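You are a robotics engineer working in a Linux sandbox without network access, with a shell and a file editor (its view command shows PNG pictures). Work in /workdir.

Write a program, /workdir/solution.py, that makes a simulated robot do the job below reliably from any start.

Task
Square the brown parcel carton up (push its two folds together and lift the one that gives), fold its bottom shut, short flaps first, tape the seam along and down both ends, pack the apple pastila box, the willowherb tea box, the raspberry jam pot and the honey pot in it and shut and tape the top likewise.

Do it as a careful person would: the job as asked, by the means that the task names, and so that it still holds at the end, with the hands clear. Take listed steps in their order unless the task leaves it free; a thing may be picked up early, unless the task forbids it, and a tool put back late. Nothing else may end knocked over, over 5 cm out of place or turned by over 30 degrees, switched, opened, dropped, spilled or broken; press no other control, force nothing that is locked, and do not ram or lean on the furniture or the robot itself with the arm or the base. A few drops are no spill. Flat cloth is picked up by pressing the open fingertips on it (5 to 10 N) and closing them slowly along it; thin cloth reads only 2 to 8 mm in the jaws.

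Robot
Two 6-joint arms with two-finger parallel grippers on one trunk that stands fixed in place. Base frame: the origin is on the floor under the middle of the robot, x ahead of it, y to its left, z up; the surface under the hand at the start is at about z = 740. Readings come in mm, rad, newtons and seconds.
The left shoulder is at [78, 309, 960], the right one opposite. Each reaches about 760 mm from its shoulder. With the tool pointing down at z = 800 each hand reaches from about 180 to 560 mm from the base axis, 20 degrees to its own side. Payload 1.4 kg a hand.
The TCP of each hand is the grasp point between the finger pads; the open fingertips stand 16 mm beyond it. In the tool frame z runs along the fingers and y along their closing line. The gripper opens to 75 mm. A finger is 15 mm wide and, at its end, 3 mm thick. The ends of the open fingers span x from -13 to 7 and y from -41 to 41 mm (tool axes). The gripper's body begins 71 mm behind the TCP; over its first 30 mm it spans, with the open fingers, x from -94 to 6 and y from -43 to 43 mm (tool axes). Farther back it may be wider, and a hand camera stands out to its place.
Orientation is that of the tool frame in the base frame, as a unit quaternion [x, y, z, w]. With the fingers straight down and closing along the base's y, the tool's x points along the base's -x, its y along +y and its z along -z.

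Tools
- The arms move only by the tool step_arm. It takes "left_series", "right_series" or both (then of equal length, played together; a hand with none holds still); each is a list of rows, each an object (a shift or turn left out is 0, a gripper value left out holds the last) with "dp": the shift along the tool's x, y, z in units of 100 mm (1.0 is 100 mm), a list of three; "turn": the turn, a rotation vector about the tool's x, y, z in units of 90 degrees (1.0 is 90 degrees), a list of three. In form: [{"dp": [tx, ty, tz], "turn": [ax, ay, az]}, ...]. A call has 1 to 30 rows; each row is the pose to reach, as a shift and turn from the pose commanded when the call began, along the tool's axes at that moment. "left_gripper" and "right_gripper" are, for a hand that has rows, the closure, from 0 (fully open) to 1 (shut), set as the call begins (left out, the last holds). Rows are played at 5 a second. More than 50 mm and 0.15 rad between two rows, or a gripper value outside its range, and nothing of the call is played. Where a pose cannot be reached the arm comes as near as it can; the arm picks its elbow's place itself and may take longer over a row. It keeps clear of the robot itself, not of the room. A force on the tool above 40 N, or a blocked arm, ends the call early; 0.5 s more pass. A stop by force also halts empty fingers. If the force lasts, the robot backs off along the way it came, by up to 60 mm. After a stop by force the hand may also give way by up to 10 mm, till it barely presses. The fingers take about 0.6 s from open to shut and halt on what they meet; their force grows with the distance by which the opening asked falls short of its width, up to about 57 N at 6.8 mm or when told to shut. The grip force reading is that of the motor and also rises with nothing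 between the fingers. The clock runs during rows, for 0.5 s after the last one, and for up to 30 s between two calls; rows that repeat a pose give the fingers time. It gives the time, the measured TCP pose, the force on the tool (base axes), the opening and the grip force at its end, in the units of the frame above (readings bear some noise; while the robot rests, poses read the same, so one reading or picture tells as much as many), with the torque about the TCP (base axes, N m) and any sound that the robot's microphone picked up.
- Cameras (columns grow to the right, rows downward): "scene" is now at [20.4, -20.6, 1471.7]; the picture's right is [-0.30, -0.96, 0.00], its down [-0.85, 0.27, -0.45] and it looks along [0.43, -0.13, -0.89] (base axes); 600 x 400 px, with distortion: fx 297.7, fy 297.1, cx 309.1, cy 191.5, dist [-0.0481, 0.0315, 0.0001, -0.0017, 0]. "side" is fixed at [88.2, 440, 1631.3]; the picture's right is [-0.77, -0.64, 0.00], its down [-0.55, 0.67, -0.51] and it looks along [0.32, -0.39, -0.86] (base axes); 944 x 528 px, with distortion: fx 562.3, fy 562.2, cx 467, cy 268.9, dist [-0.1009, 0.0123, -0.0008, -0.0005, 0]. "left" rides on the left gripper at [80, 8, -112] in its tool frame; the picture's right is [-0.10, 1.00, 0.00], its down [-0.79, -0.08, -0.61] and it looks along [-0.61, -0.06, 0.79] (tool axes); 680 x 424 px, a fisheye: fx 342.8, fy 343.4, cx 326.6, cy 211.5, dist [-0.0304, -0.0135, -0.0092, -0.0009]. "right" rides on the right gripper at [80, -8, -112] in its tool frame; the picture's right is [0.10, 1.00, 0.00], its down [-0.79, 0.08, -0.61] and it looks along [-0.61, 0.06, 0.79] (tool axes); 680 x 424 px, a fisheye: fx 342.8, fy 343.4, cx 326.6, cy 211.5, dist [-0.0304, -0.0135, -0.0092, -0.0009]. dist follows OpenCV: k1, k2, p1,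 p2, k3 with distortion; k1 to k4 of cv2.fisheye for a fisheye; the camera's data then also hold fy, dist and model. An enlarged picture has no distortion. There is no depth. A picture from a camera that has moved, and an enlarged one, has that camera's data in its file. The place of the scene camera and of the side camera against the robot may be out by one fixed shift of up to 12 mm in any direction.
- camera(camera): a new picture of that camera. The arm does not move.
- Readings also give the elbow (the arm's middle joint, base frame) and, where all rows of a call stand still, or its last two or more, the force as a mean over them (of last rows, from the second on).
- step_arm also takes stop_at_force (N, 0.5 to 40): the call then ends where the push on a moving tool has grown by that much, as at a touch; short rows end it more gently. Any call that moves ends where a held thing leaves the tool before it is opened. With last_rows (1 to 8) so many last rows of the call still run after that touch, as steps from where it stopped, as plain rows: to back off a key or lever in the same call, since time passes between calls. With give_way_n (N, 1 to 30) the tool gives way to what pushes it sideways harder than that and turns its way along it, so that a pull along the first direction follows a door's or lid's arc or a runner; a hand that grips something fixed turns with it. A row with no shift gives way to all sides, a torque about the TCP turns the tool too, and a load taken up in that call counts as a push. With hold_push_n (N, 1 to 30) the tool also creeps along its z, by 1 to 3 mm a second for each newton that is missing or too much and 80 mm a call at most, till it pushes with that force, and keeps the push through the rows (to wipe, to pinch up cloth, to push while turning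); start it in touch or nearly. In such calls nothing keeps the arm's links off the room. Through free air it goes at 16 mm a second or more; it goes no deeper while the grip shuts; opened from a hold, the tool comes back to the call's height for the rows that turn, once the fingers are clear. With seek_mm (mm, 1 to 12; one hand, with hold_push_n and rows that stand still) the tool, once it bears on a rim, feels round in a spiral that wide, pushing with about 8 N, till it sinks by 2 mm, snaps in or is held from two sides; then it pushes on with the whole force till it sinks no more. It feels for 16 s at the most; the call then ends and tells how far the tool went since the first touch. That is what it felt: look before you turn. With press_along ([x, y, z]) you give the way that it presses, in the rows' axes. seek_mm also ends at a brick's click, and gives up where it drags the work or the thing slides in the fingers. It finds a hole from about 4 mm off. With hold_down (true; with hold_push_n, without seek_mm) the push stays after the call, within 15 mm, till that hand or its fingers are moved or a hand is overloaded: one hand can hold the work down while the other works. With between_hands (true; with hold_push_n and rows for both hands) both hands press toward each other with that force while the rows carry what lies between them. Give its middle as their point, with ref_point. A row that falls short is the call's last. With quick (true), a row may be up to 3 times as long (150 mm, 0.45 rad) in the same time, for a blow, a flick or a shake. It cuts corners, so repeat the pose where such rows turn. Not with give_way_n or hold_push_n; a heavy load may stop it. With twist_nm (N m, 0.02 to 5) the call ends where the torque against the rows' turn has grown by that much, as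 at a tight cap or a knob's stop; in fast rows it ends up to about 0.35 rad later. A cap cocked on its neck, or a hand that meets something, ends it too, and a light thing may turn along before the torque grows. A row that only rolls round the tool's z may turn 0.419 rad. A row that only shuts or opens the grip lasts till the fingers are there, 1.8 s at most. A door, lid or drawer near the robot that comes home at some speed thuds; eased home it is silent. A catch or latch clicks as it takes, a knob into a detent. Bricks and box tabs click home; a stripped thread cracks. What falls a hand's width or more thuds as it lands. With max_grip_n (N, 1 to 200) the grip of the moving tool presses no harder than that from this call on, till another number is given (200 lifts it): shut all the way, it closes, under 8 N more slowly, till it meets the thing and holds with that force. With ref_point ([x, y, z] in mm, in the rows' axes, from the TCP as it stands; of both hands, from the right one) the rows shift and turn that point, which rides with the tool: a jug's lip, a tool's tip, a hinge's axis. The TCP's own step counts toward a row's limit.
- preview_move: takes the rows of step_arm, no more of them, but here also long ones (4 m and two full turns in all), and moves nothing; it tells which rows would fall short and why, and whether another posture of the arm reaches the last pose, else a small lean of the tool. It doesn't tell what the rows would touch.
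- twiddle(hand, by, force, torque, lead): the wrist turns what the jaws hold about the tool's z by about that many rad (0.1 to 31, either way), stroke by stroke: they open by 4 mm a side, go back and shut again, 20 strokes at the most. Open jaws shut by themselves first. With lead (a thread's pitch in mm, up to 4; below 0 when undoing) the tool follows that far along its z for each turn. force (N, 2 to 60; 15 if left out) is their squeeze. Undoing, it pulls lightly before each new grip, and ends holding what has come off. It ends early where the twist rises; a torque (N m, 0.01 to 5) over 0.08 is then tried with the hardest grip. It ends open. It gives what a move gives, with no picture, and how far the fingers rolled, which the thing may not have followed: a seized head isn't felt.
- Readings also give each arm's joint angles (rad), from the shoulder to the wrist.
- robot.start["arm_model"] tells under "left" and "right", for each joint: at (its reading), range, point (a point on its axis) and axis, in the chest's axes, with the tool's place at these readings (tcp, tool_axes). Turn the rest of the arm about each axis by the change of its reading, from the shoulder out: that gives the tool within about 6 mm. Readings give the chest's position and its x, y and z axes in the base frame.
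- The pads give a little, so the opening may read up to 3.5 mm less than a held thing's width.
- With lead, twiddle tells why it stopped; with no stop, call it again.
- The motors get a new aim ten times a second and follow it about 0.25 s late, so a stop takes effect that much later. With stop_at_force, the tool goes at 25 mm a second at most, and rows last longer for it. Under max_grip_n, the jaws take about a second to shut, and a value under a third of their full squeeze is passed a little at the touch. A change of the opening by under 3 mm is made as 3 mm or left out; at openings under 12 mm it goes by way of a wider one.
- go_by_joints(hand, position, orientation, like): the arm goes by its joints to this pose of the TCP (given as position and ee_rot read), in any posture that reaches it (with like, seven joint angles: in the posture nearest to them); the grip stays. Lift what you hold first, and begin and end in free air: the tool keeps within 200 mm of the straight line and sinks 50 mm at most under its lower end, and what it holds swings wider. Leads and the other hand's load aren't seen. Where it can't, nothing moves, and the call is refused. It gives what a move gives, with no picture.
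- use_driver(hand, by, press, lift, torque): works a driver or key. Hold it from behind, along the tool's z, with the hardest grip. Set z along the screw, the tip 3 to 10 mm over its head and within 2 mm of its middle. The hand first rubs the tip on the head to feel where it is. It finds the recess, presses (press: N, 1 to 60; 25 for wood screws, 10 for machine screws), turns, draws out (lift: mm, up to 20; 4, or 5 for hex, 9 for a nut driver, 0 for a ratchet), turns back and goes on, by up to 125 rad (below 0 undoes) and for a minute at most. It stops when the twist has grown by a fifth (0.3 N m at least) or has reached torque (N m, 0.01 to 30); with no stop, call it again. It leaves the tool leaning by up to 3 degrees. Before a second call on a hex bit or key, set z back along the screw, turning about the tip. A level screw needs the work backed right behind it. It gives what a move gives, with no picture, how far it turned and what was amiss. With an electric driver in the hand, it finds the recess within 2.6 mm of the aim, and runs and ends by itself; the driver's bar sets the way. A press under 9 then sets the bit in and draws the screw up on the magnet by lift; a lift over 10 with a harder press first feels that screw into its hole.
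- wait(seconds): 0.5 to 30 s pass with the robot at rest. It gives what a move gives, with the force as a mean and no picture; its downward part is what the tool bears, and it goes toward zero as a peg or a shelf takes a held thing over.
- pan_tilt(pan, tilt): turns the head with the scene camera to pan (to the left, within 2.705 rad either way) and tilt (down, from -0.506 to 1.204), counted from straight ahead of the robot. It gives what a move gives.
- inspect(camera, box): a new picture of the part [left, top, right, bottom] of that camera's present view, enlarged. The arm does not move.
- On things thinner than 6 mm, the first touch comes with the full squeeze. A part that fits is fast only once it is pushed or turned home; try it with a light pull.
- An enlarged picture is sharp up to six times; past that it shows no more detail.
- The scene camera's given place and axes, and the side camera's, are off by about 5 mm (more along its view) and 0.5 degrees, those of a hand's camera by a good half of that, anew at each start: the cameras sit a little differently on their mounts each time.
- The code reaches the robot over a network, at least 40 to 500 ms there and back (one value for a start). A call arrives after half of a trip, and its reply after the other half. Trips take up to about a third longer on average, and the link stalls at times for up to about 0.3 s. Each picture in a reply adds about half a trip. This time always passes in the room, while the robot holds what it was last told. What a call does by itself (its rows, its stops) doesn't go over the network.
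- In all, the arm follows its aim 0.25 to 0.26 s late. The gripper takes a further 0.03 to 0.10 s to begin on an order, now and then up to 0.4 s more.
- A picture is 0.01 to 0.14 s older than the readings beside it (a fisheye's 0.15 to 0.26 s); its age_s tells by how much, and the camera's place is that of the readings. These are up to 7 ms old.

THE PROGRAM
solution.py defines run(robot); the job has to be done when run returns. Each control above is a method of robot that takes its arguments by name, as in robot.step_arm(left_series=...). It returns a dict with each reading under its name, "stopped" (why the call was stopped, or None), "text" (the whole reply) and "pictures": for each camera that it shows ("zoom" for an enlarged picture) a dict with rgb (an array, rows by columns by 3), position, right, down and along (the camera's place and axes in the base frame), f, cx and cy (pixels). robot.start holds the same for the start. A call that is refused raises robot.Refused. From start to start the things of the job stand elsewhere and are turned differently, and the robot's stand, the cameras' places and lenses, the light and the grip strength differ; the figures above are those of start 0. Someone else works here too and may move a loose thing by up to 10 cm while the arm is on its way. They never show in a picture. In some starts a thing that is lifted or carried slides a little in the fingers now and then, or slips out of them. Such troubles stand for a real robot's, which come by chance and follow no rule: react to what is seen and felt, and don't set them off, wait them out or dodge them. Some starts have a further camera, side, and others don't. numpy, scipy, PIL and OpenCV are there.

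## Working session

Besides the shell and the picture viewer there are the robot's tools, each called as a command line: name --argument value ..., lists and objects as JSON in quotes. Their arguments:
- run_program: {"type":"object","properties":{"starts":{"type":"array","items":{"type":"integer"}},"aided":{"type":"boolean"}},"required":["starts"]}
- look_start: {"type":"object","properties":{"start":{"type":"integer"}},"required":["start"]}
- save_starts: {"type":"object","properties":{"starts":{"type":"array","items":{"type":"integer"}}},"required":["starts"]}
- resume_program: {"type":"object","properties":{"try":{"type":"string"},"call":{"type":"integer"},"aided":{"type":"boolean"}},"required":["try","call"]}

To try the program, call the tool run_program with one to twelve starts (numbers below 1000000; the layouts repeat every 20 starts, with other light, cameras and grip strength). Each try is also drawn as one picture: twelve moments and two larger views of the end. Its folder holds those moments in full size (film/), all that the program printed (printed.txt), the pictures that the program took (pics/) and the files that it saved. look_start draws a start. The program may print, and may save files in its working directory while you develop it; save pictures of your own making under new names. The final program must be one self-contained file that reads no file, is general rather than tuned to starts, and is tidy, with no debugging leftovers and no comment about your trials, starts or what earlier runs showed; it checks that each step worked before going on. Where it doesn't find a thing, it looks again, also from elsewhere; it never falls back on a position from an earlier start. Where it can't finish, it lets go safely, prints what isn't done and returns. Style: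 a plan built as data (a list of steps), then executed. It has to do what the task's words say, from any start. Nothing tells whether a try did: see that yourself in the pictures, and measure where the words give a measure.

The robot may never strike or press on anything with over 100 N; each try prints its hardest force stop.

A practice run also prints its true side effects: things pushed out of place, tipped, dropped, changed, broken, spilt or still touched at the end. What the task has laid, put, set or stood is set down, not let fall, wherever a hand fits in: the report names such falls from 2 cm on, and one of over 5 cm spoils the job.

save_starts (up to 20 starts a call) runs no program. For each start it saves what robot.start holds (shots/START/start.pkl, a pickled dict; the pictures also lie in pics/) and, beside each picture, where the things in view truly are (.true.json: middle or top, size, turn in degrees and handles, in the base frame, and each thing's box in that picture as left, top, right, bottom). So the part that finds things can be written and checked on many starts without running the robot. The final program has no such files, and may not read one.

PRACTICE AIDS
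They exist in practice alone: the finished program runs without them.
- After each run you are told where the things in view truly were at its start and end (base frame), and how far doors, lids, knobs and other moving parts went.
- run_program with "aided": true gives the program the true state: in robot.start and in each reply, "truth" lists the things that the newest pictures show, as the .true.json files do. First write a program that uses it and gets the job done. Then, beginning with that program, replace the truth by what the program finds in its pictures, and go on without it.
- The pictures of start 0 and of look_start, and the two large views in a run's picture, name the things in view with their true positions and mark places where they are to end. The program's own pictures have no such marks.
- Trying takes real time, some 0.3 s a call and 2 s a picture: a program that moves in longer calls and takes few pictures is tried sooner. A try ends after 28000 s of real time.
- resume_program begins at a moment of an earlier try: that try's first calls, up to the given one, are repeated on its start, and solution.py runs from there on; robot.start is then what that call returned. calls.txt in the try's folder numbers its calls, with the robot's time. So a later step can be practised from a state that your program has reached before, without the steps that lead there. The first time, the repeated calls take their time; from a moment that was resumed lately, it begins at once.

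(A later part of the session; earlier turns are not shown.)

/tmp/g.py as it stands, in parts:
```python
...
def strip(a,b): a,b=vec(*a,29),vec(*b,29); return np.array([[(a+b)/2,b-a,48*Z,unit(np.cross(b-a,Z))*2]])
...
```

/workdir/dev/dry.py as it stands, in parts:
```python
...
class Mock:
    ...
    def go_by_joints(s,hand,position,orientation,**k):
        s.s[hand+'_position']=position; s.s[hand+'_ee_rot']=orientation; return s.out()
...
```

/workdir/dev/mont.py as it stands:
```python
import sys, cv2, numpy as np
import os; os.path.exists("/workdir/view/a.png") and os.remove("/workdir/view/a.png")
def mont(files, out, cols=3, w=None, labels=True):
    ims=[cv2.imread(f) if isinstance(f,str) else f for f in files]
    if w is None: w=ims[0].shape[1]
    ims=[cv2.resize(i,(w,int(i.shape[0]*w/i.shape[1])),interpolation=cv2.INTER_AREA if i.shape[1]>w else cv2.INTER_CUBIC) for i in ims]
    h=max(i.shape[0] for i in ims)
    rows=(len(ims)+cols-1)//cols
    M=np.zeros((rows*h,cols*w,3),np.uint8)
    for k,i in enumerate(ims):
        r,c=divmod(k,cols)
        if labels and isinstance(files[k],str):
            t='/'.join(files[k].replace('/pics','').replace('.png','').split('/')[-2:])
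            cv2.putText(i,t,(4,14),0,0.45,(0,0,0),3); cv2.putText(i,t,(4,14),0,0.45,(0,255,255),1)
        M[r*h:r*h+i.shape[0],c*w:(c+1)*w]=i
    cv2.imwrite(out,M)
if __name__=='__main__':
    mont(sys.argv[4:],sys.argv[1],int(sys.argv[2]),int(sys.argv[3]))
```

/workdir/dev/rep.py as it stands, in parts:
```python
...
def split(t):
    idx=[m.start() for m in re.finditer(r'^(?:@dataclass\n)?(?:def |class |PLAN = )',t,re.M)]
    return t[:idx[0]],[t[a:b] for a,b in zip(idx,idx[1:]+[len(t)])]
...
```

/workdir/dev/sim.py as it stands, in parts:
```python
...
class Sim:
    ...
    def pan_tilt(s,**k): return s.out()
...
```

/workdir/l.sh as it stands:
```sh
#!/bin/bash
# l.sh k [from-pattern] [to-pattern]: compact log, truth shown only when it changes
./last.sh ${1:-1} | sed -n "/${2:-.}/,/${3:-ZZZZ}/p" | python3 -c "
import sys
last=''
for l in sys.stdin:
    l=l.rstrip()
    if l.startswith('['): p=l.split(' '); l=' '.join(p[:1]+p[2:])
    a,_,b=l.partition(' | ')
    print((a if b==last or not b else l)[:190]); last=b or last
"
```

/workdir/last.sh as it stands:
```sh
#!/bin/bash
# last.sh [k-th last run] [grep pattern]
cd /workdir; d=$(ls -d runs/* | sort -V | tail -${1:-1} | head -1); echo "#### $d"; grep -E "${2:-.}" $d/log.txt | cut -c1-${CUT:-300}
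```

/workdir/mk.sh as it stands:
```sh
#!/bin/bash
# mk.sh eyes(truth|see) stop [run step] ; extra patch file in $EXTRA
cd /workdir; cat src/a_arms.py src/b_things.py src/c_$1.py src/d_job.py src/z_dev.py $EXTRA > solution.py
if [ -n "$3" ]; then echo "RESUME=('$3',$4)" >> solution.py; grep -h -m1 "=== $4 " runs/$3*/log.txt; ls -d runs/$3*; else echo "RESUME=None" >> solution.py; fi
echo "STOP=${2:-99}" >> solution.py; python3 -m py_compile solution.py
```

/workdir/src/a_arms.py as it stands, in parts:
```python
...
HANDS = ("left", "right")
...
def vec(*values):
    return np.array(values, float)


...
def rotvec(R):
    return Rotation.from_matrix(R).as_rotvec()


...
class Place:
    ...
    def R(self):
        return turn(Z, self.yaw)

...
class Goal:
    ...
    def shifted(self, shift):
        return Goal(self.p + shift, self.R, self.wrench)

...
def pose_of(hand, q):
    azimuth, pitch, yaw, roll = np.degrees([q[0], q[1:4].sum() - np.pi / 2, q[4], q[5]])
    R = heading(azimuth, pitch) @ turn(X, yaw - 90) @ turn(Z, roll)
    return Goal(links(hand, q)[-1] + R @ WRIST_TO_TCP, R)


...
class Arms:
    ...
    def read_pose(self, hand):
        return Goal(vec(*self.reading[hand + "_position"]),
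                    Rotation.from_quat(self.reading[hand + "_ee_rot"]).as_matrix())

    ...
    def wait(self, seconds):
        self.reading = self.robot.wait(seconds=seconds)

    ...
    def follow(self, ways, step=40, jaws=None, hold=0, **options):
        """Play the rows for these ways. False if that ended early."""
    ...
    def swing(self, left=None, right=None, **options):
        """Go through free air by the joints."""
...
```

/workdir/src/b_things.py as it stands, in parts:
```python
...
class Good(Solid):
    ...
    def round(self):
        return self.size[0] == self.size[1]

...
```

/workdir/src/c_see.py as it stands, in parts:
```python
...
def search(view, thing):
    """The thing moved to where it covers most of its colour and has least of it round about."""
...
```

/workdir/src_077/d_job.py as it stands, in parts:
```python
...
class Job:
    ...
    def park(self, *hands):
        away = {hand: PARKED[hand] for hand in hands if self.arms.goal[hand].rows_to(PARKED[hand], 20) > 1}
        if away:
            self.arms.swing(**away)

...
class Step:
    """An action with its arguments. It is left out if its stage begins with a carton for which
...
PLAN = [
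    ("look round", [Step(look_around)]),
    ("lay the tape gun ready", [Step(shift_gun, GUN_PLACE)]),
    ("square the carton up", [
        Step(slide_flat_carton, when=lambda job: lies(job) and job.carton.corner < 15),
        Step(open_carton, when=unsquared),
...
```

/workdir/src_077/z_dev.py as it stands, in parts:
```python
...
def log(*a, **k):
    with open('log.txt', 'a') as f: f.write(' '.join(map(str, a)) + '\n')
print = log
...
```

View /workdir/runs/078_start18/film.png

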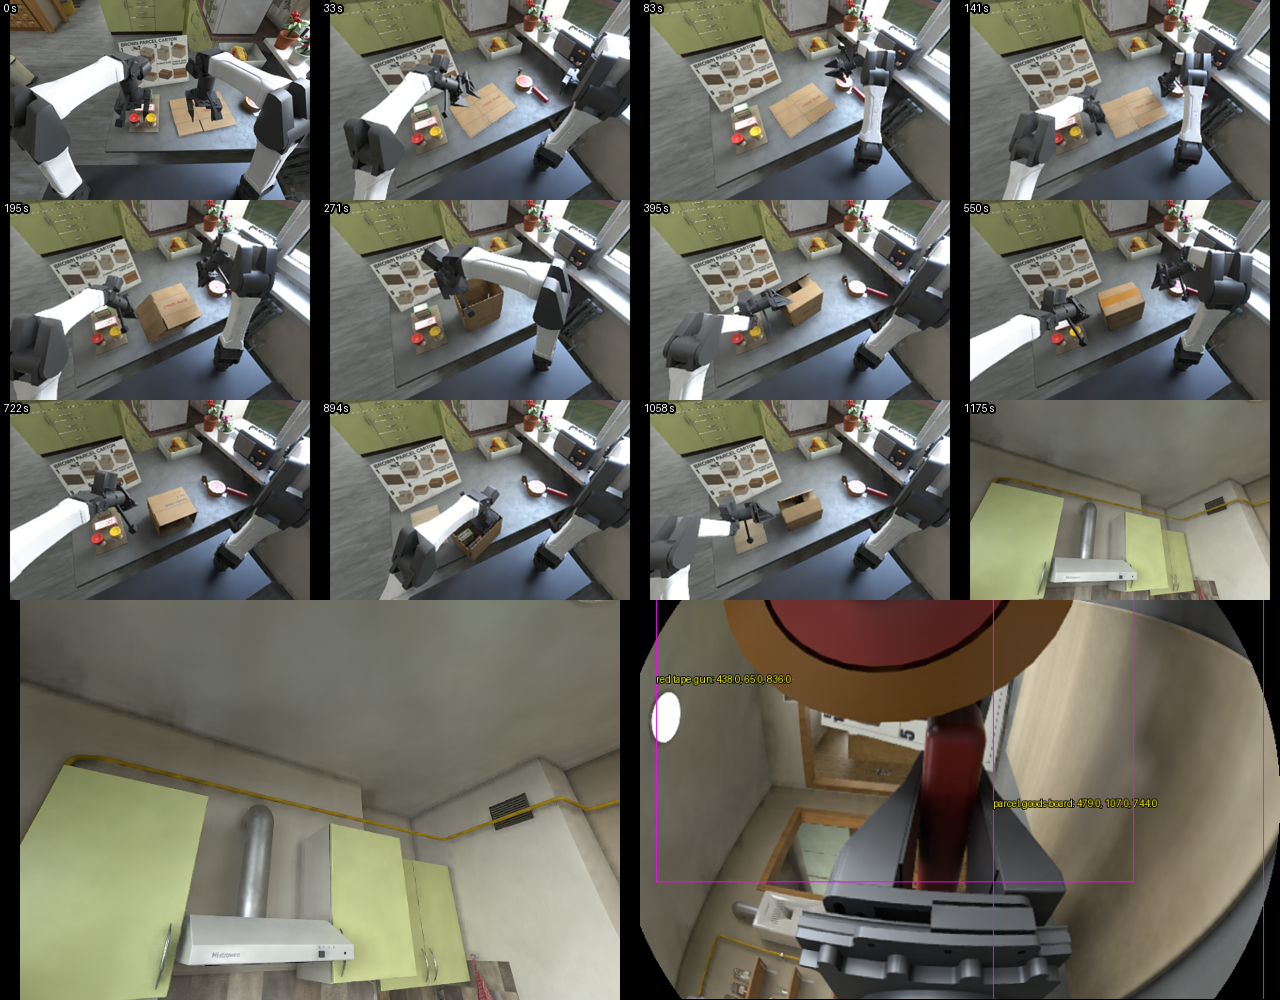

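```bash
cd /workdir
./l.sh 1 '=== 3 ' '=== 5 ' | head -40; ./l.sh 1 '=== 15 ' '=== 19 ' | grep -v "^\[[0-9]*\] [LR]" | head -60; grep -n "^\[512\|^\[518" runs/078_start18/log.txt | cut -c1-400; ls runs/078_start18 | grep -v "^v\|^ck"; grep -n "^ *512" -A6 runs/078_start18/calls.txt | head
```

```text
=== 3 @60 open_carton t=133 cpu=7
[61] L(418,-89,857) e(1,-1,2) F(-3,2,1) o0 R(425,-465,826) e(-1,0,0) F(-2,4,0) o15 | c(425,-206,742) y0 t0
[62] see carton (429,-201,1) err(4,5,1) k2 f(0,0,0,0) 0.9/1.00
[63] L(416,-90,761) e(-1,-2,1) F(-1,0,1) o0 R(427,-466,764) e(1,-2,0) F(-3,1,0) o15
[64] L(417,-89,761) e(-1,-2,1) F(0,0,1) o0
[65] L(415,-90,749) e(-3,-2,17) F(1,1,6) o0 R(426,-466,740) e(0,-1,4) F(0,-2,7) o15
[66] L(414,-104,749) e(-3,0,1) F(-4,9,5) o0 R(425,-448,741) e(-1,0,2) F(2,-9,3) o14 | c(425,-210,742) y1 t0
[67] L(414,-106,750) e(-4,-2,1) F(-3,15,6) o0 R(424,-445,741) e(-2,2,1) F(0,-14,3) o14
[68] L(414,-108,751) e(-4,-3,2) F(-1,18,8) o0 R(424,-443,741) e(-2,4,1) F(2,-19,2) o14
[69] L(414,-106,751) e(-3,-2,2) F(2,12,9) o0 R(423,-438,780) e(-3,1,-4) F(0,-14,1) o14 | c(424,-210,742) y1 t0 lw18
[70] L(414,-105,750) e(-4,0,2) F(-1,11,6) o0 R(425,-416,825) e(-1,2,2) F(1,-12,4) o14 | c(425,-210,742) y1 t0 lw39
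[71] L(414,-104,750) e(-3,0,2) F(2,7,7) o0 R(424,-389,851) e(-1,5,4) F(1,-9,5) o14 | c(425,-211,743) y1 t0 lw56
[72] L(415,-103,750) e(-3,1,2) F(2,3,4) o0 R(423,-363,866) e(-2,6,4) F(2,-6,7) o15 | c(425,-211,743) y1 t1 lw69
[73] L(396,-128,754) e(-4,0,-2) F(3,1,-2) o0 R(404,-356,875) e(0,9,3) F(3,-4,3) o15 | c(406,-236,744) y1 t1 lw84
[74] L(398,-130,753) e(-2,-2,-3) F(2,0,1) o0 R(401,-323,877) e(-3,9,1) F(1,-4,3) o15 | c(406,-238,744) y0 t1 lw98
[75] see carton (412,-233,0) err(6,5,0) k97 f(0,0,0,0) 0.7/0.78 0.7/0.78
=== 4 @75 set_corners t=157 cpu=7
[76] L(400,-127,752) e(0,1,-4) F(2,-1,1) o0 R(403,-337,876) e(-3,0,0) F(-4,-1,2) o15 | c(407,-238,743) y0 t1 lw92
[77] L(411,-174,913) e(0,1,0) F(-4,4,0) o0 | c(412,-169,742) y-1 t0 lw44
[78] L(411,-174,914) e(-1,1,1) F(-1,2,0) o50 R(404,-293,858) e(-2,-4,-8) F(0,-1,0) o15
[79] L(404,-157,854) e(-7,13,-23) F(-2,2,0) o50
[80] L(397,-109,817) e(-14,15,-29) F(0,-3,3) o50 R(405,-330,926) e(-1,0,0) F(0,0,-1) o15 | c(411,-169,742) y-1 t0 lw41
TROUBLE square the carton up: the left hand is held up
[81] L(396,-110,817) e(-1,-1,0) F(0,0,1) o66
[82] L(397,-65,858) e(-1,2,-5) F(1,-2,0) o66
[83] L(394,-62,1068) e(-2,2,-3) F(-1,1,-2) o66
[84] L(494,535,1070) e(-1,1,-2) F(-2,-3,-2) o66
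[85] L(281,481,964) e(-1,0,0) F(1,0,0) o66
[86] R(405,-330,927) e(-1,0,1) F(-1,0,-1) o31
[87] R(404,-331,949) e(-1,0,-1) F(0,0,-1) o31
[88] R(388,-326,1062) e(-1,0,4) F(1,-1,1) o31
[89] R(257,-561,1057) e(-2,3,-2) F(0,4,-3) o31 | c(411,-169,742) y-1 t0 rw41
[90] R(190,-574,973) e(-1,-1,-1) F(1,0,0) o31
[91] see carton (416,-164,-1) err(5,5,0) k41 f(0,0,0,0) 1.0/0.30 1.0/0.40 1.0/0.19 1.0/0.30
=== 3 @91 open_carton t=190 cpu=8 retry
[92] L(407,-51,856) e(0,-1,1) F(-3,2,0) o0 R(408,-398,918) e(2,-2,0) F(0,0,1) o19 | c(411,-169,742) y-1 t0 lw41
[93] see carton (415,-164,-1) err(4,5,0) k41 f(0,0,0,0) 0.9/0.97
[94] L(406,-51,761) e(-1,-1,1) F(1,-1,1) o0 R(407,-396,855) e(1,-1,0) F(-2,2,-1) o19
[95] L(403,-51,748) e(-3,-1,16) F(-4,6,9) o0 R(406,-395,827) e(0,0,0) F(0,0,0) o19
[96] L(404,-62,750) e(-2,5,2) F(-2,6,4) o0 R(404,-376,829) e(-3,2,2) F(0,-5,3) o19 | c(411,-171,742) y-1 t0 lw42
=== 15 @195 tape_seam t=441 cpu=12
[197] see carton (433,-183,0) err(3,5,1) k88 f(85,86,35,40) 0.8/0.86
[202] see carton (434,-183,0) err(4,5,1) k88 f(90,90,90,90) 0.8/0.85
=== 16 @214 tape_left_end t=484 cpu=12
=== 17 @228 put_gun t=525 cpu=13
=== 18 @234 check_tape t=539 cpu=13
[236] see carton (434,-192,0) err(4,5,1) k88 f(90,90,90,90) 1.0/0.86
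tape (17,18,18,18,18,18,18,19,19,19,19,19,20,20,20,20,20,21,21) (36,38,40,41,42,44,45,47,48,49,50,50,51,51,52,52,52,52,52) (19,19,19,19,19,19,20,20,20,20,21,21,22,22,22,22,22,22,22)
tape (28,28,29) (42,42,42) (29,29,29)
tape (15,15,15) (49,50,19) (15,15,15)
TROUBLE shut and tape the bottom: tape is missing down the right end
[251] see carton (435,-191,0) err(5,6,1) k88 f(90,90,90,90) 1.0/0.93 1.0/0.45 1.0/0.45 1.0/0.50
=== 6 @251 shift_carton t=568 cpu=14 retry
=== 13 @251 shift_carton t=568 cpu=14 retry
=== 14 @251 take_gun t=568 cpu=14 retry
[252] see tape gun (423,-621,39) err(6,2,2) 1.0/0.81
[254] see tape gun (422,-620,39) err(5,3,2) 0.9/0.72 0.9/0.72
=== 15 @263 tape_seam t=588 cpu=14 retry
[265] see carton (434,-192,0) err(4,5,1) k88 f(90,90,90,90) 0.8/0.81
[270] see carton (435,-193,0) err(4,4,1) k87 f(90,90,90,90) 0.8/0.82
=== 16 @282 tape_left_end t=631 cpu=15 retry
=== 17 @300 put_gun t=675 cpu=15 retry
=== 18 @306 check_tape t=690 cpu=15 retry
[308] see carton (434,-210,0) err(5,5,1) k88 f(90,90,90,90) 1.0/0.84
tape (17,17,17,18,18,18,18,19,18,19,19,19,20,20,20,20,20,20,21) (33,35,37,38,40,41,43,44,45,47,48,49,49,50,51,51,52,52,52) (18,18,19,19,19,19,20,20,20,20,21,21,21,21,22,21,22,22,22)
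tape (28,28,29) (42,42,42) (29,29,29)
tape (15,15,15) (49,49,48) (14,14,15)
=== 19 @312 tip_carton t=699 cpu=15
523:[512] tape_left_end:1373 R(457,122,821) e(-1,-6,1) F(-2,-2,-3) o22 | c(504,-196,792) y-1 t90 right hand out of reach, approached as far as the arm can: row 2 (row 2: the arm would meet the robot's body; short by 11.0 mm and
530:[518] lift_gun_off:1484 R(457,122,819) e(3,542,-306) F(1,-1,-4) o22 | c(504,-196,792) y-1 t90 right hand out of reach, approached as far as the arm can: row 1 (row 1: the arm would meet the robot's body; short by 14.0 mm and
calls.pkl
calls.txt
film
film.png
log.txt
pics
printed.txt
solution.py
512:512 1148.5 s step_arm
513-513 1154.5 s step_arm
514-514 1157.7 s step_arm
515-515 1159.0 s step_arm
516-516 1160.3 s step_arm
517-517 1161.6 s step_arm
518-518 1163.0 s step_arm
```

```bash
cd /workdir && ./l.sh 1 '=== 15 @195' '=== 17 ' | head -40; ls runs/078_start18/v2[34]* runs/078_start18/v31[012]*; python3 dev/mont.py view/a.png 2 600 runs/078_start18/v23[89]*.png runs/078_start18/v240*.png runs/078_start18/v31[012]*.png
```

```text
=== 15 @195 tape_seam t=441 cpu=12
[196] L(437,-112,1001) e(1,1,1) F(-1,1,-1) o75 R(452,-477,1123) e(-1,-1,1) F(1,-1,-4) o22 | c(358,-186,861) y-1 t90 bb35 fb40 lb86 rb85
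[197] see carton (433,-183,0) err(3,5,1) k88 f(85,86,35,40) 0.8/0.86
[198] L(436,-127,981) e(1,1,1) F(0,-1,1) o75
[199] L(437,-131,958) e(1,-3,13) F(2,-1,3) o75 | c(358,-186,861) y-1 t90 bb44 fb52 lb87 rb87
[200] L(438,-132,956) e(2,-4,11) F(2,-1,3) o50 | c(357,-186,861) y-1 t90 bb55 fb62 lb88 rb88
[201] L(431,-126,917) e(-2,2,2) F(-2,2,21) o50 | c(358,-186,861) y-1 t90
[202] see carton (434,-183,0) err(4,5,1) k88 f(90,90,90,90) 0.8/0.85
[203] R(454,-352,1051) e(0,-1,0) F(1,-2,-2) o22
[204] R(454,-330,1049) e(-1,3,-1) F(0,-5,-4) o22 | c(358,-185,861) y-1 t90
[205] R(454,-325,1049) e(0,0,-1) F(1,-6,-5) o22
[206] R(454,-325,1089) e(-1,-2,-4) F(0,-4,-5) o22 | c(358,-185,861) y-1 t90 heard: rip
[207] R(454,-304,1124) e(-1,-2,4) F(1,-1,-5) o22 | c(358,-185,861) y-1 t90
[208] R(454,-301,1121) e(-1,-2,7) F(0,-2,3) o22 | c(358,-185,861) y-1 t90 heard: rip
[209] R(454,-301,1122) e(-1,-2,1) F(0,0,-2) o22 | c(358,-185,861) y-1 t90
[210] R(456,-256,1122) e(2,-4,0) F(-2,0,0) o22 | c(358,-185,861) y-1 t90 heard: rip
[211] L(433,48,982) e(0,1,-3) F(2,-1,0) o50 | c(358,-185,861) y-1 t90
[212] L(280,480,963) e(-2,-2,-2) F(0,-1,-1) o50
[213] R(456,-117,1123) e(1,-2,1) F(-1,-2,-2) o22 | c(358,-185,861) y-1 t90 heard: rip, rip, rip
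[214] R(455,-114,1129) e(1,1,-1) F(0,0,-7) o22 | c(358,-185,861) y-1 t90
=== 16 @214 tape_left_end t=484 cpu=12
[215] R(455,134,961) e(1,0,4) F(0,-2,-4) o22 | c(357,-194,861) y0 t90
[216] R(455,133,936) e(0,1,5) F(-1,-3,-2) o22
[217] R(454,133,933) e(0,1,2) F(1,0,-3) o22
[218] L(498,180,1095) e(-2,0,-5) F(-2,1,-2) o0
[219] L(418,-163,986) e(0,0,1) F(-2,2,-1) o0
[220] L(416,-138,919) e(-2,5,3) F(-1,2,14) o0 | c(359,-194,861) y-1 t90
[221] R(454,116,923) e(0,-5,-9) F(1,7,-5) o22 | c(359,-195,861) y-1 t90 heard: rip
[222] R(453,116,925) e(-1,0,-7) F(2,7,-5) o22 | c(359,-195,861) y-1 t90
[223] R(453,116,887) e(-1,0,0) F(-1,3,-3) o22 | c(359,-195,861) y-1 t90 heard: rip
[224] R(454,125,886) e(-1,1,0) F(-1,-2,-2) o22 | c(359,-195,861) y-1 t90
[225] L(500,181,1096) e(0,1,-4) F(1,0,0) o0 | c(358,-195,861) y-1 t90
[226] L(283,482,965) e(1,1,0) F(0,-1,1) o0
[227] R(454,-34,1151) e(0,2,-2) F(1,2,-4) o22 | c(358,-195,861) y-1 t90 heard: snap
[228] R(456,-368,1166) e(1,-1,-6) F(-1,1,-7) o22 | c(358,-195,861) y-1 t90
=== 17 @228 put_gun t=525 cpu=13
runs/078_start18/v236_zoom.png
runs/078_start18/v237_zoom.png
runs/078_start18/v239_left.png
runs/078_start18/v240_right.png
runs/078_start18/v311_left.png
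runs/078_start18/v312_right.png
```

View /workdir/view/a.png

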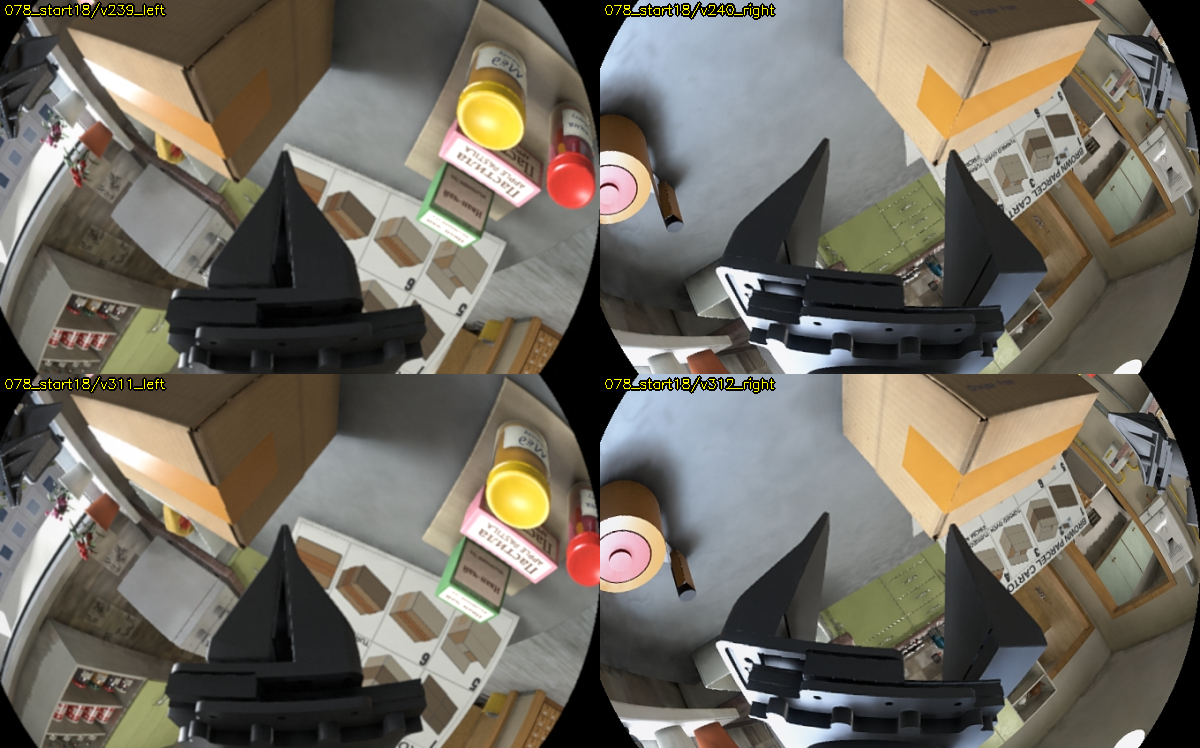

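```bash
cd /workdir && cat > dev/tapes.py <<'EOF'
import sys,re,glob
for d in sys.argv[1:]:
    L=open(d+'/log.txt').read()
    for m in re.finditer(r'=== (15|42) .*?(?==== (?:19|46|6|33) |\Z)',L,re.S):
        t=m[0]; o=[]
        for l in t.split('\n'):
            if l.startswith('=== 16') or l.startswith('=== 43'): o.append('||')
            if 'press_roller' in l:
                f=re.search(r'R\(.*?F\((.*?)\)',l)[1].split(','); o.append('P'+f[1]+'/'+f[2]+(':'+''.join(w.strip()[0] for w in l.split('heard:')[1].split(',')) if 'heard' in l else ''))
            elif 'heard' in l: o.append(''.join(w.strip()[0] for w in l.split('heard:')[1].split(',')))
            if l.startswith('TROUBLE'): o.append('!'+l[-28:])
        print(d[5:].ljust(12),m[1],' '.join(o))
EOF
python3 dev/tapes.py runs/07[2-8]*
```

```text
072_start4   15 P-4/-4 P-5/-4 r r P-1/3 P-1/-2 r rrr || P4/-4:r r s
072_start5   15 P-5/-2 P-6/-5 r P-1/3:r P0/0 r rrr || P5/-4:r r s
072_start6   15 P-4/-2 P-6/-3 r P0/2:r r rrr || P5/-6 P9/-5:r r s
072_start6   42 P-6/-5:r sr P0/2:r r rrr || P7/-7:r P8/-6 rsr s
072_start7   15 P-4/-3 P-6/-3 rr P0/1:r r rrr || P6/-6:r r s
072_start8   15 P-7/-3 r P-1/2:r r rrr || P7/-7:r P8/-7 r s
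072_start9   15 P-3/-2 P-5/-3 r P0/4:r P0/-1 r rrr || P2/-5 P9/-4:r r s
072_start9   42 P-5/-5:r P-6/-4 sr P-2/2:r r rrr || P1/-5 P1/-4 s !p: the right hand is held up
073_start10  15 P-4/-3 P-7/-3 r P-1/3:r P-1/-1 r rrr || P0/-4 P0/-4 s !m: the right hand is held up
073_start10  15 P-5/-3 P-6/-5 r P0/3:r P1/-2 r rrr || P-1/-4 P-4/-2 s !is missing down the left end
073_start10  15 P-5/-3 P-6/-4 r P-1/3:r P-1/-2 r rrr || P0/-4 P2/-4 P4/-4 r s
073_start10  42 P-4/-3:r P-7/-6 sr P-1/2:r P0/-2 r rrr || P9/-5:r rsr !p: the right hand is held up s
073_start10  42 P-5/-4:r P-5/-3 sr P-2/0:r P-1/-2 r rrr || P7/-6:r rsr !p: the right hand is held up s
073_start11  15 P-5/-4 P-5/-4 P-2/2 || !om: the left hand is held up
073_start12  15 P-5/-4 r P-1/2:r r rrr || P7/-5:r P9/-5 r s
073_start12  42 P-5/-3:r sr P-1/3:r r rrr || P8/-5:r P5/-4 rsr s
073_start13  15 P-5/-3 r P0/2:r P0/-1 r rrr || P6/-5:r P7/-5 r s
073_start13  42 P-5/-4:r sr P0/0:r r rrr || P7/-5:r rsr s
073_start14  15 P-5/-3 P-6/-4 r P-1/3:r P0/-2 r rrr || P8/-6 P5/-4:r r s
073_start14  42 P-5/-6:r P-5/-5 srr P-1/1:r r rrr || P9/-6:r r s
073_start15  15 P-6/-5 P-6/-2 r P-2/3:r P1/0 r rrr || P7/-5:r r s
073_start15  42 P-4/-4:r P-6/-5 sr P-1/2:r r rrr || P8/-6:r P4/-4 r sTraceback (most recent call last):
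  File "/workdir/dev/tapes.py", line 3, in <module>
    L=open(d+'/log.txt').read()
      ~~~~^^^^^^^^^^^^^^
FileNotFoundError: [Errno 2] No such file or directory: 'runs/074_start10/log.txt'
```

```bash
cd /workdir; python3 - <<'EOF'
import cv2,glob,numpy as np
ims=[]
for d in ['073_start12','073_start13','073_start14','076_start11']:
    l=sorted(glob.glob(f'runs/{d}/v*_left.png'))[-1]; r=sorted(glob.glob(f'runs/{d}/v*_right.png'))[-1]
    a=cv2.imread(l)[0:220,80:400]; b=cv2.imread(r)[0:220,270:590]
    ims.append(cv2.resize(np.hstack([a,b]),None,fx=1.1,fy=1.1,interpolation=cv2.INTER_CUBIC))
cv2.imwrite('view/a.png',np.vstack([np.hstack(ims[:2]),np.hstack(ims[2:])]))
EOF
```

```text
(no output)
```

View /workdir/view/a.png

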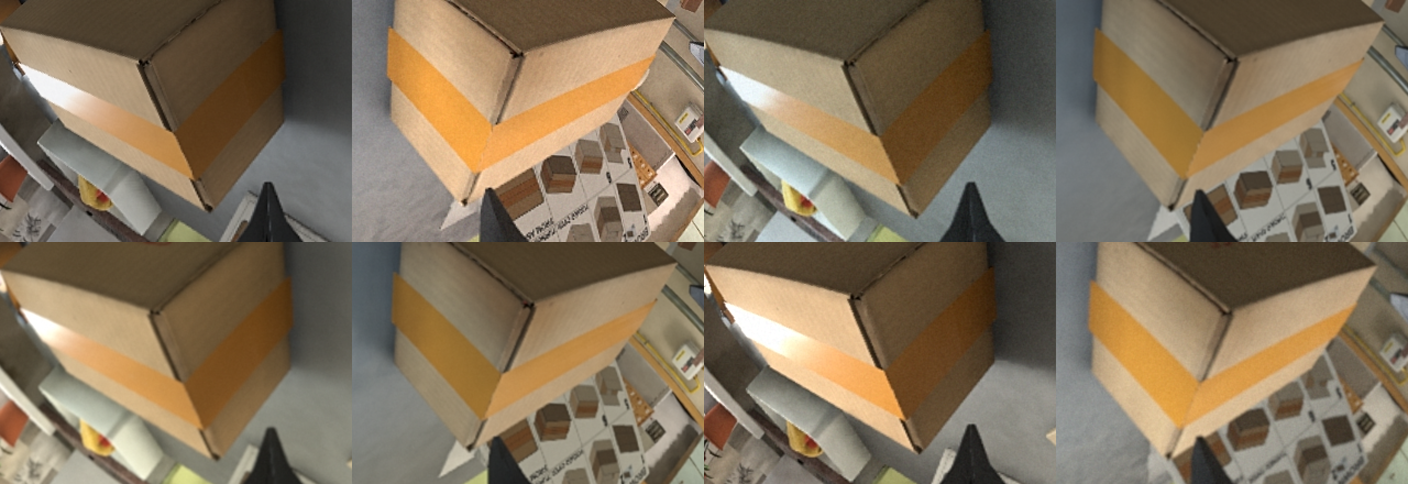

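```bash
cd /workdir && cat > /tmp/x3.py <<'EOF'
def probe(job):
    arms=job.arms; r=arms.robot.robot; job.park(*HANDS)
    arms.swing(right=pose_of('right',np.radians([48,-17,142,-46,141,2])))
    arms.swing(right=pose_of('right',np.radians([66,55,90,-69,160,-89])))
    c=arms.command['right']; out=[]
    def prev(gs):
        rows=[{"dp": (c.R.T @ (g.p - c.p) / 100).tolist(),"turn": (rotvec(c.R.T @ g.R) / (np.pi / 2)).tolist()} for g in gs]
        return r.preview_move(right_series=rows)['text']
    first=True
    for q1,q2,q3 in [(60,85,-70),(68,82,-72),(75,79,-75),(82,76,-78),(90,70,-80),(75,60,-60),(75,95,-85),(75,79,-50),(60,100,-80)]:
        t=prev([pose_of('right',np.radians([a,q1,q2,q3,160,-89])) for a in range(60,90)])
        m=re.search(r'row (\d+)',t); log(q1,q2,q3,'first bad az',m and 59+int(m[1]), t[:400] if first else t[:0]); first=False
PLAN[:]=[('probe',[Step(probe)])]
EOF
EXTRA=/tmp/x3.py ./mk.sh see
```

```text
(no output)
```

run_program --starts '[18]' --aided true

```text
start 18: the program ran to its end; ended at 15 s after 12 calls; force stops 0; side effects: none; picture: runs/079_start18/film.png
truly, at the start (base frame, mm): brown parcel carton middle [459.0, -155.0, 742.0], turned -79.0 degrees; apple pastila box middle [487.0, 107.0, 765.0], turned -91.0 degrees; brown parcel carton inside top [415.0, -163.0, 813.0], turned -79.0 degrees; willowherb tea box middle [571.0, 105.0, 783.0], turned -91.0 degrees; raspberry jam pot middle [400.0, 152.0, 785.0], turned -91.0 degrees; honey pot middle [398.0, 64.0, 785.0], turned -91.0 degrees; brown parcel carton left bottom flap middle [372.0, -141.0, 748.0], turned to 0.0 degrees (shut 90.0, open 0.0); brown parcel carton front bottom flap middle [374.0, -171.0, 742.0], turned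 to 0.0 degrees (shut 90.0, open 0.0); brown parcel carton left wall middle [453.0, -125.0, 748.0], turned to 2.0 degrees (shut 90.0, open 0.0); parcel goods board middle [479.0, 107.0, 744.0], turned -91.0 degrees; brown parcel carton back bottom flap middle [401.0, -309.0, 751.0], turned to 0.0 degrees (shut 90.0, open 0.0); brown parcel carton right bottom flap middle [410.0, -337.0, 744.0], turned to -0.0 degrees (shut 90.0, open 0.0); brown parcel carton back wall middle [485.0, -292.0, 751.0], turned to 178.0 degrees (shut 90.0, open 0.0); brown parcel carton left top flap middle [534.0, -109.0, 748.0], turned to 0.0 degrees (shut 90.0, open 0.0); brown parcel carton front top flap middle [543.0, -138.0, 742.0], turned to 0.0 degrees (shut 90.0, open 0.0); brown parcel carton right wall middle [491.0, -322.0, 744.0], turned to 2.0 degrees (shut 90.0, open 0.0)
truly, at the end (base frame, mm): brown parcel carton middle [459.0, -155.0, 742.0], turned -79.0 degrees; apple pastila box middle [487.0, 107.0, 765.0], turned -91.0 degrees; brown parcel carton inside top [415.0, -163.0, 813.0], turned -79.0 degrees; willowherb tea box middle [571.0, 105.0, 783.0], turned -91.0 degrees; raspberry jam pot middle [400.0, 152.0, 785.0], turned -91.0 degrees; honey pot middle [398.0, 64.0, 785.0], turned -91.0 degrees; parcel goods board middle [479.0, 107.0, 744.0], turned -91.0 degrees; brown parcel carton left top flap middle [534.0, -109.0, 748.0], turned to 0.0 degrees (shut 90.0, open 0.0); brown parcel carton left wall middle [453.0, -125.0, 748.0], turned to 2.0 degrees (shut 90.0, open 0.0); brown parcel carton front top flap middle [543.0, -138.0, 742.0], turned to 0.0 degrees (shut 90.0, open 0.0); brown parcel carton left bottom flap middle [372.0, -141.0, 748.0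], turned to 0.0 degrees (shut 90.0, open 0.0); parcel leaflet middle [780.0, 44.0, 873.0], turned -79.0 degrees; brown parcel carton front bottom flap middle [374.0, -171.0, 742.0], turned to 0.0 degrees (shut 90.0, open 0.0); brown parcel carton back top flap middle [570.0, -276.0, 751.0], turned to 0.0 degrees (shut 90.0, open 0.0); brown parcel carton back wall middle [485.0, -292.0, 751.0], turned to 178.0 degrees (shut 90.0, open 0.0)
truly, parts that move: brown parcel carton left bottom flap turns from 90 (shut) to 0 (open) degrees: 0 at the start, 0 to 0 on the way, 0 at the end; brown parcel carton front bottom flap turns from 90 (shut) to 0 (open) degrees: 0 at the start, 0 to 0 on the way, 0 at the end; brown parcel carton left wall turns from 90 (shut) to 0 (open) degrees: 2 at the start, 2 to 2 on the way, 2 at the end; brown parcel carton back bottom flap turns from 90 (shut) to 0 (open) degrees: 0 at the start, 0 to 0 on the way, 0 at the end; brown parcel carton right bottom flap turns from 90 (shut) to 0 (open) degrees: -0 at the start, -0 to -0 on the way, -0 at the end; brown parcel carton back wall turns from 90 (shut) to 0 (open) degrees: 178 at the start, 178 to 178 on the way, 178 at the end; brown parcel carton left top flap turns from 90 (shut) to 0 (open) degrees: 0 at the start, 0 to 0 on the way, 0 at the end; brown parcel carton front top flap turns from 90 (shut) to 0 (open) degrees: 0 at the start, 0 to 0 on the way, 0 at the end
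```

```bash
cd /workdir && CUT=600 ./last.sh
```

```text
#### runs/079_start18
=== 0 @0 probe t=0 cpu=1
[1] park:878 L(282,482,963) e(0,1,-2) F(1,1,1) o75 R(194,-577,974) e(2,-5,-1) F(2,-2,0) o75 | c(459,-155,742) y11 t0
[2] probe:1685 R(415,-118,1113) e(1,-1,-1) F(1,0,1) o75 | c(459,-155,742) y11 t0
[3] probe:1686 R(442,96,969) e(1,-2,2) F(-1,-3,3) o75 | c(459,-155,742) y11 t0
60 85 -70 first bad az 89 right hand would fall short: row 30 (row 30: the arm would meet the robot's body; short by 10.0 mm and 0.017 rad; no clear posture reaches the last pose from here; it does with the tool turned by [-0.087, 0.244, 0.07] rad about the base axes)
68 82 -72 first bad az 71 
75 79 -75 first bad az 70 
82 76 -78 first bad az 70 
90 70 -80 first bad az 70 
75 60 -60 first bad az 76 
75 95 -85 first bad az 67 
75 79 -50 first bad az 70 
60 100 -80 first bad az 69 
=== 1 @3 ALL DONE t=12
```

```bash
cd /workdir && cat > /tmp/x3.py <<'EOF'
def probe(job):
    arms=job.arms; r=arms.robot.robot; job.park(*HANDS)
    P=lambda *q: pose_of('right',np.radians(q))
    arms.swing(right=P(48,-17,142,-46,141,2),jaws={'right':0})
    def q(): return np.degrees(arms.reading['right_joint angles'])
    def row(d):
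        c=arms.command['right']; return [{"dp": (c.R.T @ vec(*d) / 100).tolist()}]
    for trial in range(2):
        arms.swing(right=P(66,55,90,-69,160,-89))
        arms.swing(right=P(68,70,82,-72,160,-89))
        g=arms.goal['right']
        arms.follow({'right':[g.shifted(vec(-30,14,0))]},step=(3,8)[trial]); log(q()); arms.wait(3); log(q())
        for d in [(3,0,0),(8,0,0),(15,0,0),(30,0,0),(49,0,0),(0,0,15),(0,0,49),(0,-15,0),(0,15,0),(0,49,0)]:
            log(d,r.preview_move(right_series=row(d))['text'][:130])
        for d in [(0,0,0),(10,0,0),(25,0,10)]:
            try:
                arms.reading=r.go_by_joints(hand='right',position=(vec(*arms.reading['right_position'])+d).tolist(),orientation=arms.reading['right_ee_rot'],like=arms.reading['right_joint angles']); log(d,'ok',q())
                arms.command['right']=arms.goal['right']=arms.read_pose('right'); break
            except r.Refused as e: log(d,e)
PLAN[:]=[('probe',[Step(probe)])]
ATTEMPTS=1
EOF
EXTRA=/tmp/x3.py ./mk.sh see
```

```text
(no output)
```

run_program --starts '[18]' --aided true

```text
start 18: the program ran to its end; ended at 37 s after 33 calls; force stops 0; side effects: none; picture: runs/080_start18/film.png
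truly, at the start (base frame, mm): brown parcel carton middle [459.0, -155.0, 742.0], turned -79.0 degrees; apple pastila box middle [487.0, 107.0, 765.0], turned -91.0 degrees; brown parcel carton inside top [415.0, -163.0, 813.0], turned -79.0 degrees; willowherb tea box middle [571.0, 105.0, 783.0], turned -91.0 degrees; raspberry jam pot middle [400.0, 152.0, 785.0], turned -91.0 degrees; honey pot middle [398.0, 64.0, 785.0], turned -91.0 degrees; brown parcel carton left bottom flap middle [372.0, -141.0, 748.0], turned to 0.0 degrees (shut 90.0, open 0.0); brown parcel carton front bottom flap middle [374.0, -171.0, 742.0], turned to 0.0 degrees (shut 90.0, open 0.0); brown parcel carton left wall middle [453.0, -125.0, 748.0], turned to 2.0 degrees (shut 90.0, open 0.0); parcel goods board middle [479.0, 107.0, 744.0], turned -91.0 degrees; brown parcel carton back bottom flap middle [401.0, -309.0, 751.0], turned to 0.0 degrees (shut 90.0, open 0.0); brown parcel carton right bottom flap middle [410.0, -337.0, 744.0], turned to -0.0 degrees (shut 90.0, open 0.0); brown parcel carton back wall middle [485.0, -292.0, 751.0], turned to 178.0 degrees (shut 90.0, open 0.0); brown parcel carton left top flap middle [534.0, -109.0, 748.0], turned to 0.0 degrees (shut 90.0, open 0.0); brown parcel carton front top flap middle [543.0, -138.0, 742.0], turned to 0.0 degrees (shut 90.0, open 0.0); brown parcel carton right wall middle [491.0, -322.0, 744.0], turned to 2.0 degrees (shut 90.0, open 0.0)
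truly, at the end (base frame, mm): brown parcel carton middle [459.0, -155.0, 742.0], turned -79.0 degrees; apple pastila box middle [487.0, 107.0, 765.0], turned -91.0 degrees; brown parcel carton inside top [415.0, -163.0, 813.0], turned -79.0 degrees; willowherb tea box middle [571.0, 105.0, 783.0], turned -91.0 degrees; raspberry jam pot middle [400.0, 152.0, 785.0], turned -92.0 degrees; honey pot middle [398.0, 64.0, 785.0], turned -91.0 degrees; parcel goods board middle [479.0, 107.0, 744.0], turned -91.0 degrees; brown parcel carton left top flap middle [534.0, -109.0, 748.0], turned to 0.0 degrees (shut 90.0, open 0.0); brown parcel carton left wall middle [453.0, -125.0, 748.0], turned to 2.0 degrees (shut 90.0, open 0.0); brown parcel carton left bottom flap middle [372.0, -141.0, 748.0], turned to 0.0 degrees (shut 90.0, open 0.0); brown parcel carton front top flap middle [543.0, -138.0, 742.0], turned to 0.0 degrees (shut 90.0, open 0.0); brown parcel carton front bottom flap middle [374.0, -171.0, 742.0], turned to 0.0 degrees (shut 90.0, open 0.0); parcel leaflet middle [780.0, 44.0, 873.0], turned -79.0 degrees; brown parcel carton back top flap middle [570.0, -276.0, 751.0], turned to 0.0 degrees (shut 90.0, open 0.0); brown parcel carton back wall middle [485.0, -292.0, 751.0], turned to 178.0 degrees (shut 90.0, open 0.0)
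truly, parts that move: brown parcel carton left bottom flap turns from 90 (shut) to 0 (open) degrees: 0 at the start, 0 to 0 on the way, 0 at the end; brown parcel carton front bottom flap turns from 90 (shut) to 0 (open) degrees: 0 at the start, 0 to 0 on the way, 0 at the end; brown parcel carton left wall turns from 90 (shut) to 0 (open) degrees: 2 at the start, 2 to 2 on the way, 2 at the end; brown parcel carton back bottom flap turns from 90 (shut) to 0 (open) degrees: 0 at the start, 0 to 0 on the way, 0 at the end; brown parcel carton right bottom flap turns from 90 (shut) to 0 (open) degrees: -0 at the start, -0 to -0 on the way, -0 at the end; brown parcel carton back wall turns from 90 (shut) to 0 (open) degrees: 178 at the start, 178 to 178 on the way, 178 at the end; brown parcel carton left top flap turns from 90 (shut) to 0 (open) degrees: 0 at the start, 0 to 0 on the way, 0 at the end; brown parcel carton front top flap turns from 90 (shut) to 0 (open) degrees: 0 at the start, 0 to 0 on the way, 0 at the end
```

```bash
cd /workdir && CUT=260 ./last.sh
```

```text
#### runs/080_start18
=== 0 @0 probe t=0 cpu=1
[1] park:878 L(282,483,962) e(0,1,-2) F(0,0,0) o75 R(193,-576,973) e(2,-4,-1) F(0,0,-2) o75 | c(459,-155,742) y11 t0
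[2] probe:1686 R(417,-117,1109) e(3,0,-5) F(1,1,0) o0 | c(459,-155,742) y11 t0
[3] probe:1691 R(441,97,969) e(0,-1,2) F(0,-1,3) o0 | c(459,-155,742) y11 t0
[4] probe:1692 R(432,121,887) e(1,-1,9) F(0,-3,3) o0 | c(459,-155,742) y11 t0
[5] probe:1694 R(421,127,885) e(20,-8,7) F(-1,-2,2) o0 | c(459,-155,742) y11 t0 right hand out of reach, approached as far as the arm can: row 7 (row 7: the arm would meet the robot's body; short by 6.0 mm and 
[ 69.3  69.7   0.   81.  -74.6 161.4 -90.2]
[ 69.3  69.7   0.   81.  -74.6 161.4 -90.2]
(3, 0, 0) every row is in reach
(8, 0, 0) every row is in reach
(15, 0, 0) every row is in reach
(30, 0, 0) every row is in reach
(49, 0, 0) every row is in reach
(0, 0, 15) every row is in reach
(0, 0, 49) every row is in reach
(0, -15, 0) right hand would fall short: row 1 (row 1: the arm would meet the robot's body; short by 10.0 mm and 0.0 rad; no clear posture rea
(0, 15, 0) every row is in reach
(0, 49, 0) every row is in reach
(0, 0, 0) ok [ 69.2  69.6   0.   81.1 -74.8 161.2 -90.3]
[8] probe:1691 R(440,98,963) e(-1,0,-5) F(0,-1,-1) o0 | c(459,-155,742) y11 t0
[9] probe:1692 R(431,124,887) e(0,2,9) F(-2,-3,2) o0 | c(459,-155,742) y11 t0
[10] probe:1694 R(420,128,884) e(19,-8,6) F(0,-1,1) o0 | c(459,-155,742) y11 t0 right hand out of reach, approached as far as the arm can: row 3 (row 3: the arm would meet the robot's body; short by 6.0 mm and 
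[ 69.5  69.5   0.   81.2 -74.1 161.6 -89.7]
[ 69.5  69.5   0.   81.2 -74.1 161.6 -89.7]
(3, 0, 0) every row is in reach
(8, 0, 0) every row is in reach
(15, 0, 0) every row is in reach
(30, 0, 0) every row is in reach
(49, 0, 0) every row is in reach
(0, 0, 15) every row is in reach
(0, 0, 49) every row is in reach
(0, -15, 0) right hand would fall short: row 1 (row 1: the arm would meet the robot's body; short by 15.0 mm and 0.0 rad; no clear posture rea
(0, 15, 0) every row is in reach
(0, 49, 0) every row is in reach
(0, 0, 0) ok [ 69.3  69.5   0.   81.2 -74.6 161.5 -90.1]
=== 1 @11 ALL DONE t=36
```

```bash
cd /workdir && cat > solution.py <<'EOF'
import numpy as np
from scipy.spatial.transform import Rotation
def run(r):
    s=r.start; R=Rotation.from_quat(s['right_ee_rot']).as_matrix(); print(s['right_position'],np.degrees(s['right_joint angles']).round(1))
    for d in [(3,0,0),(15,0,0),(0,0,5),(0,0,15),(0,-15,0),(0,15,0),(0,0,-5)]:
        print(d,r.preview_move(right_series=[{'dp':(R.T@d/100).tolist()}])['text'][:30])
    for d in [(0,0,0),(4,0,4),(10,0,10),(25,0,25)]:
        try:
            o=r.go_by_joints(hand='right',position=(np.array(s['right_position'])+d).tolist(),orientation=s['right_ee_rot'],like=s['right_joint angles']); print(d,'ok',o['right_position']); break
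        except r.Refused as e: print(d,e)
    r.pan_tilt(pan=2.6,tilt=-0.5)
EOF
```

```text
(no output)
```

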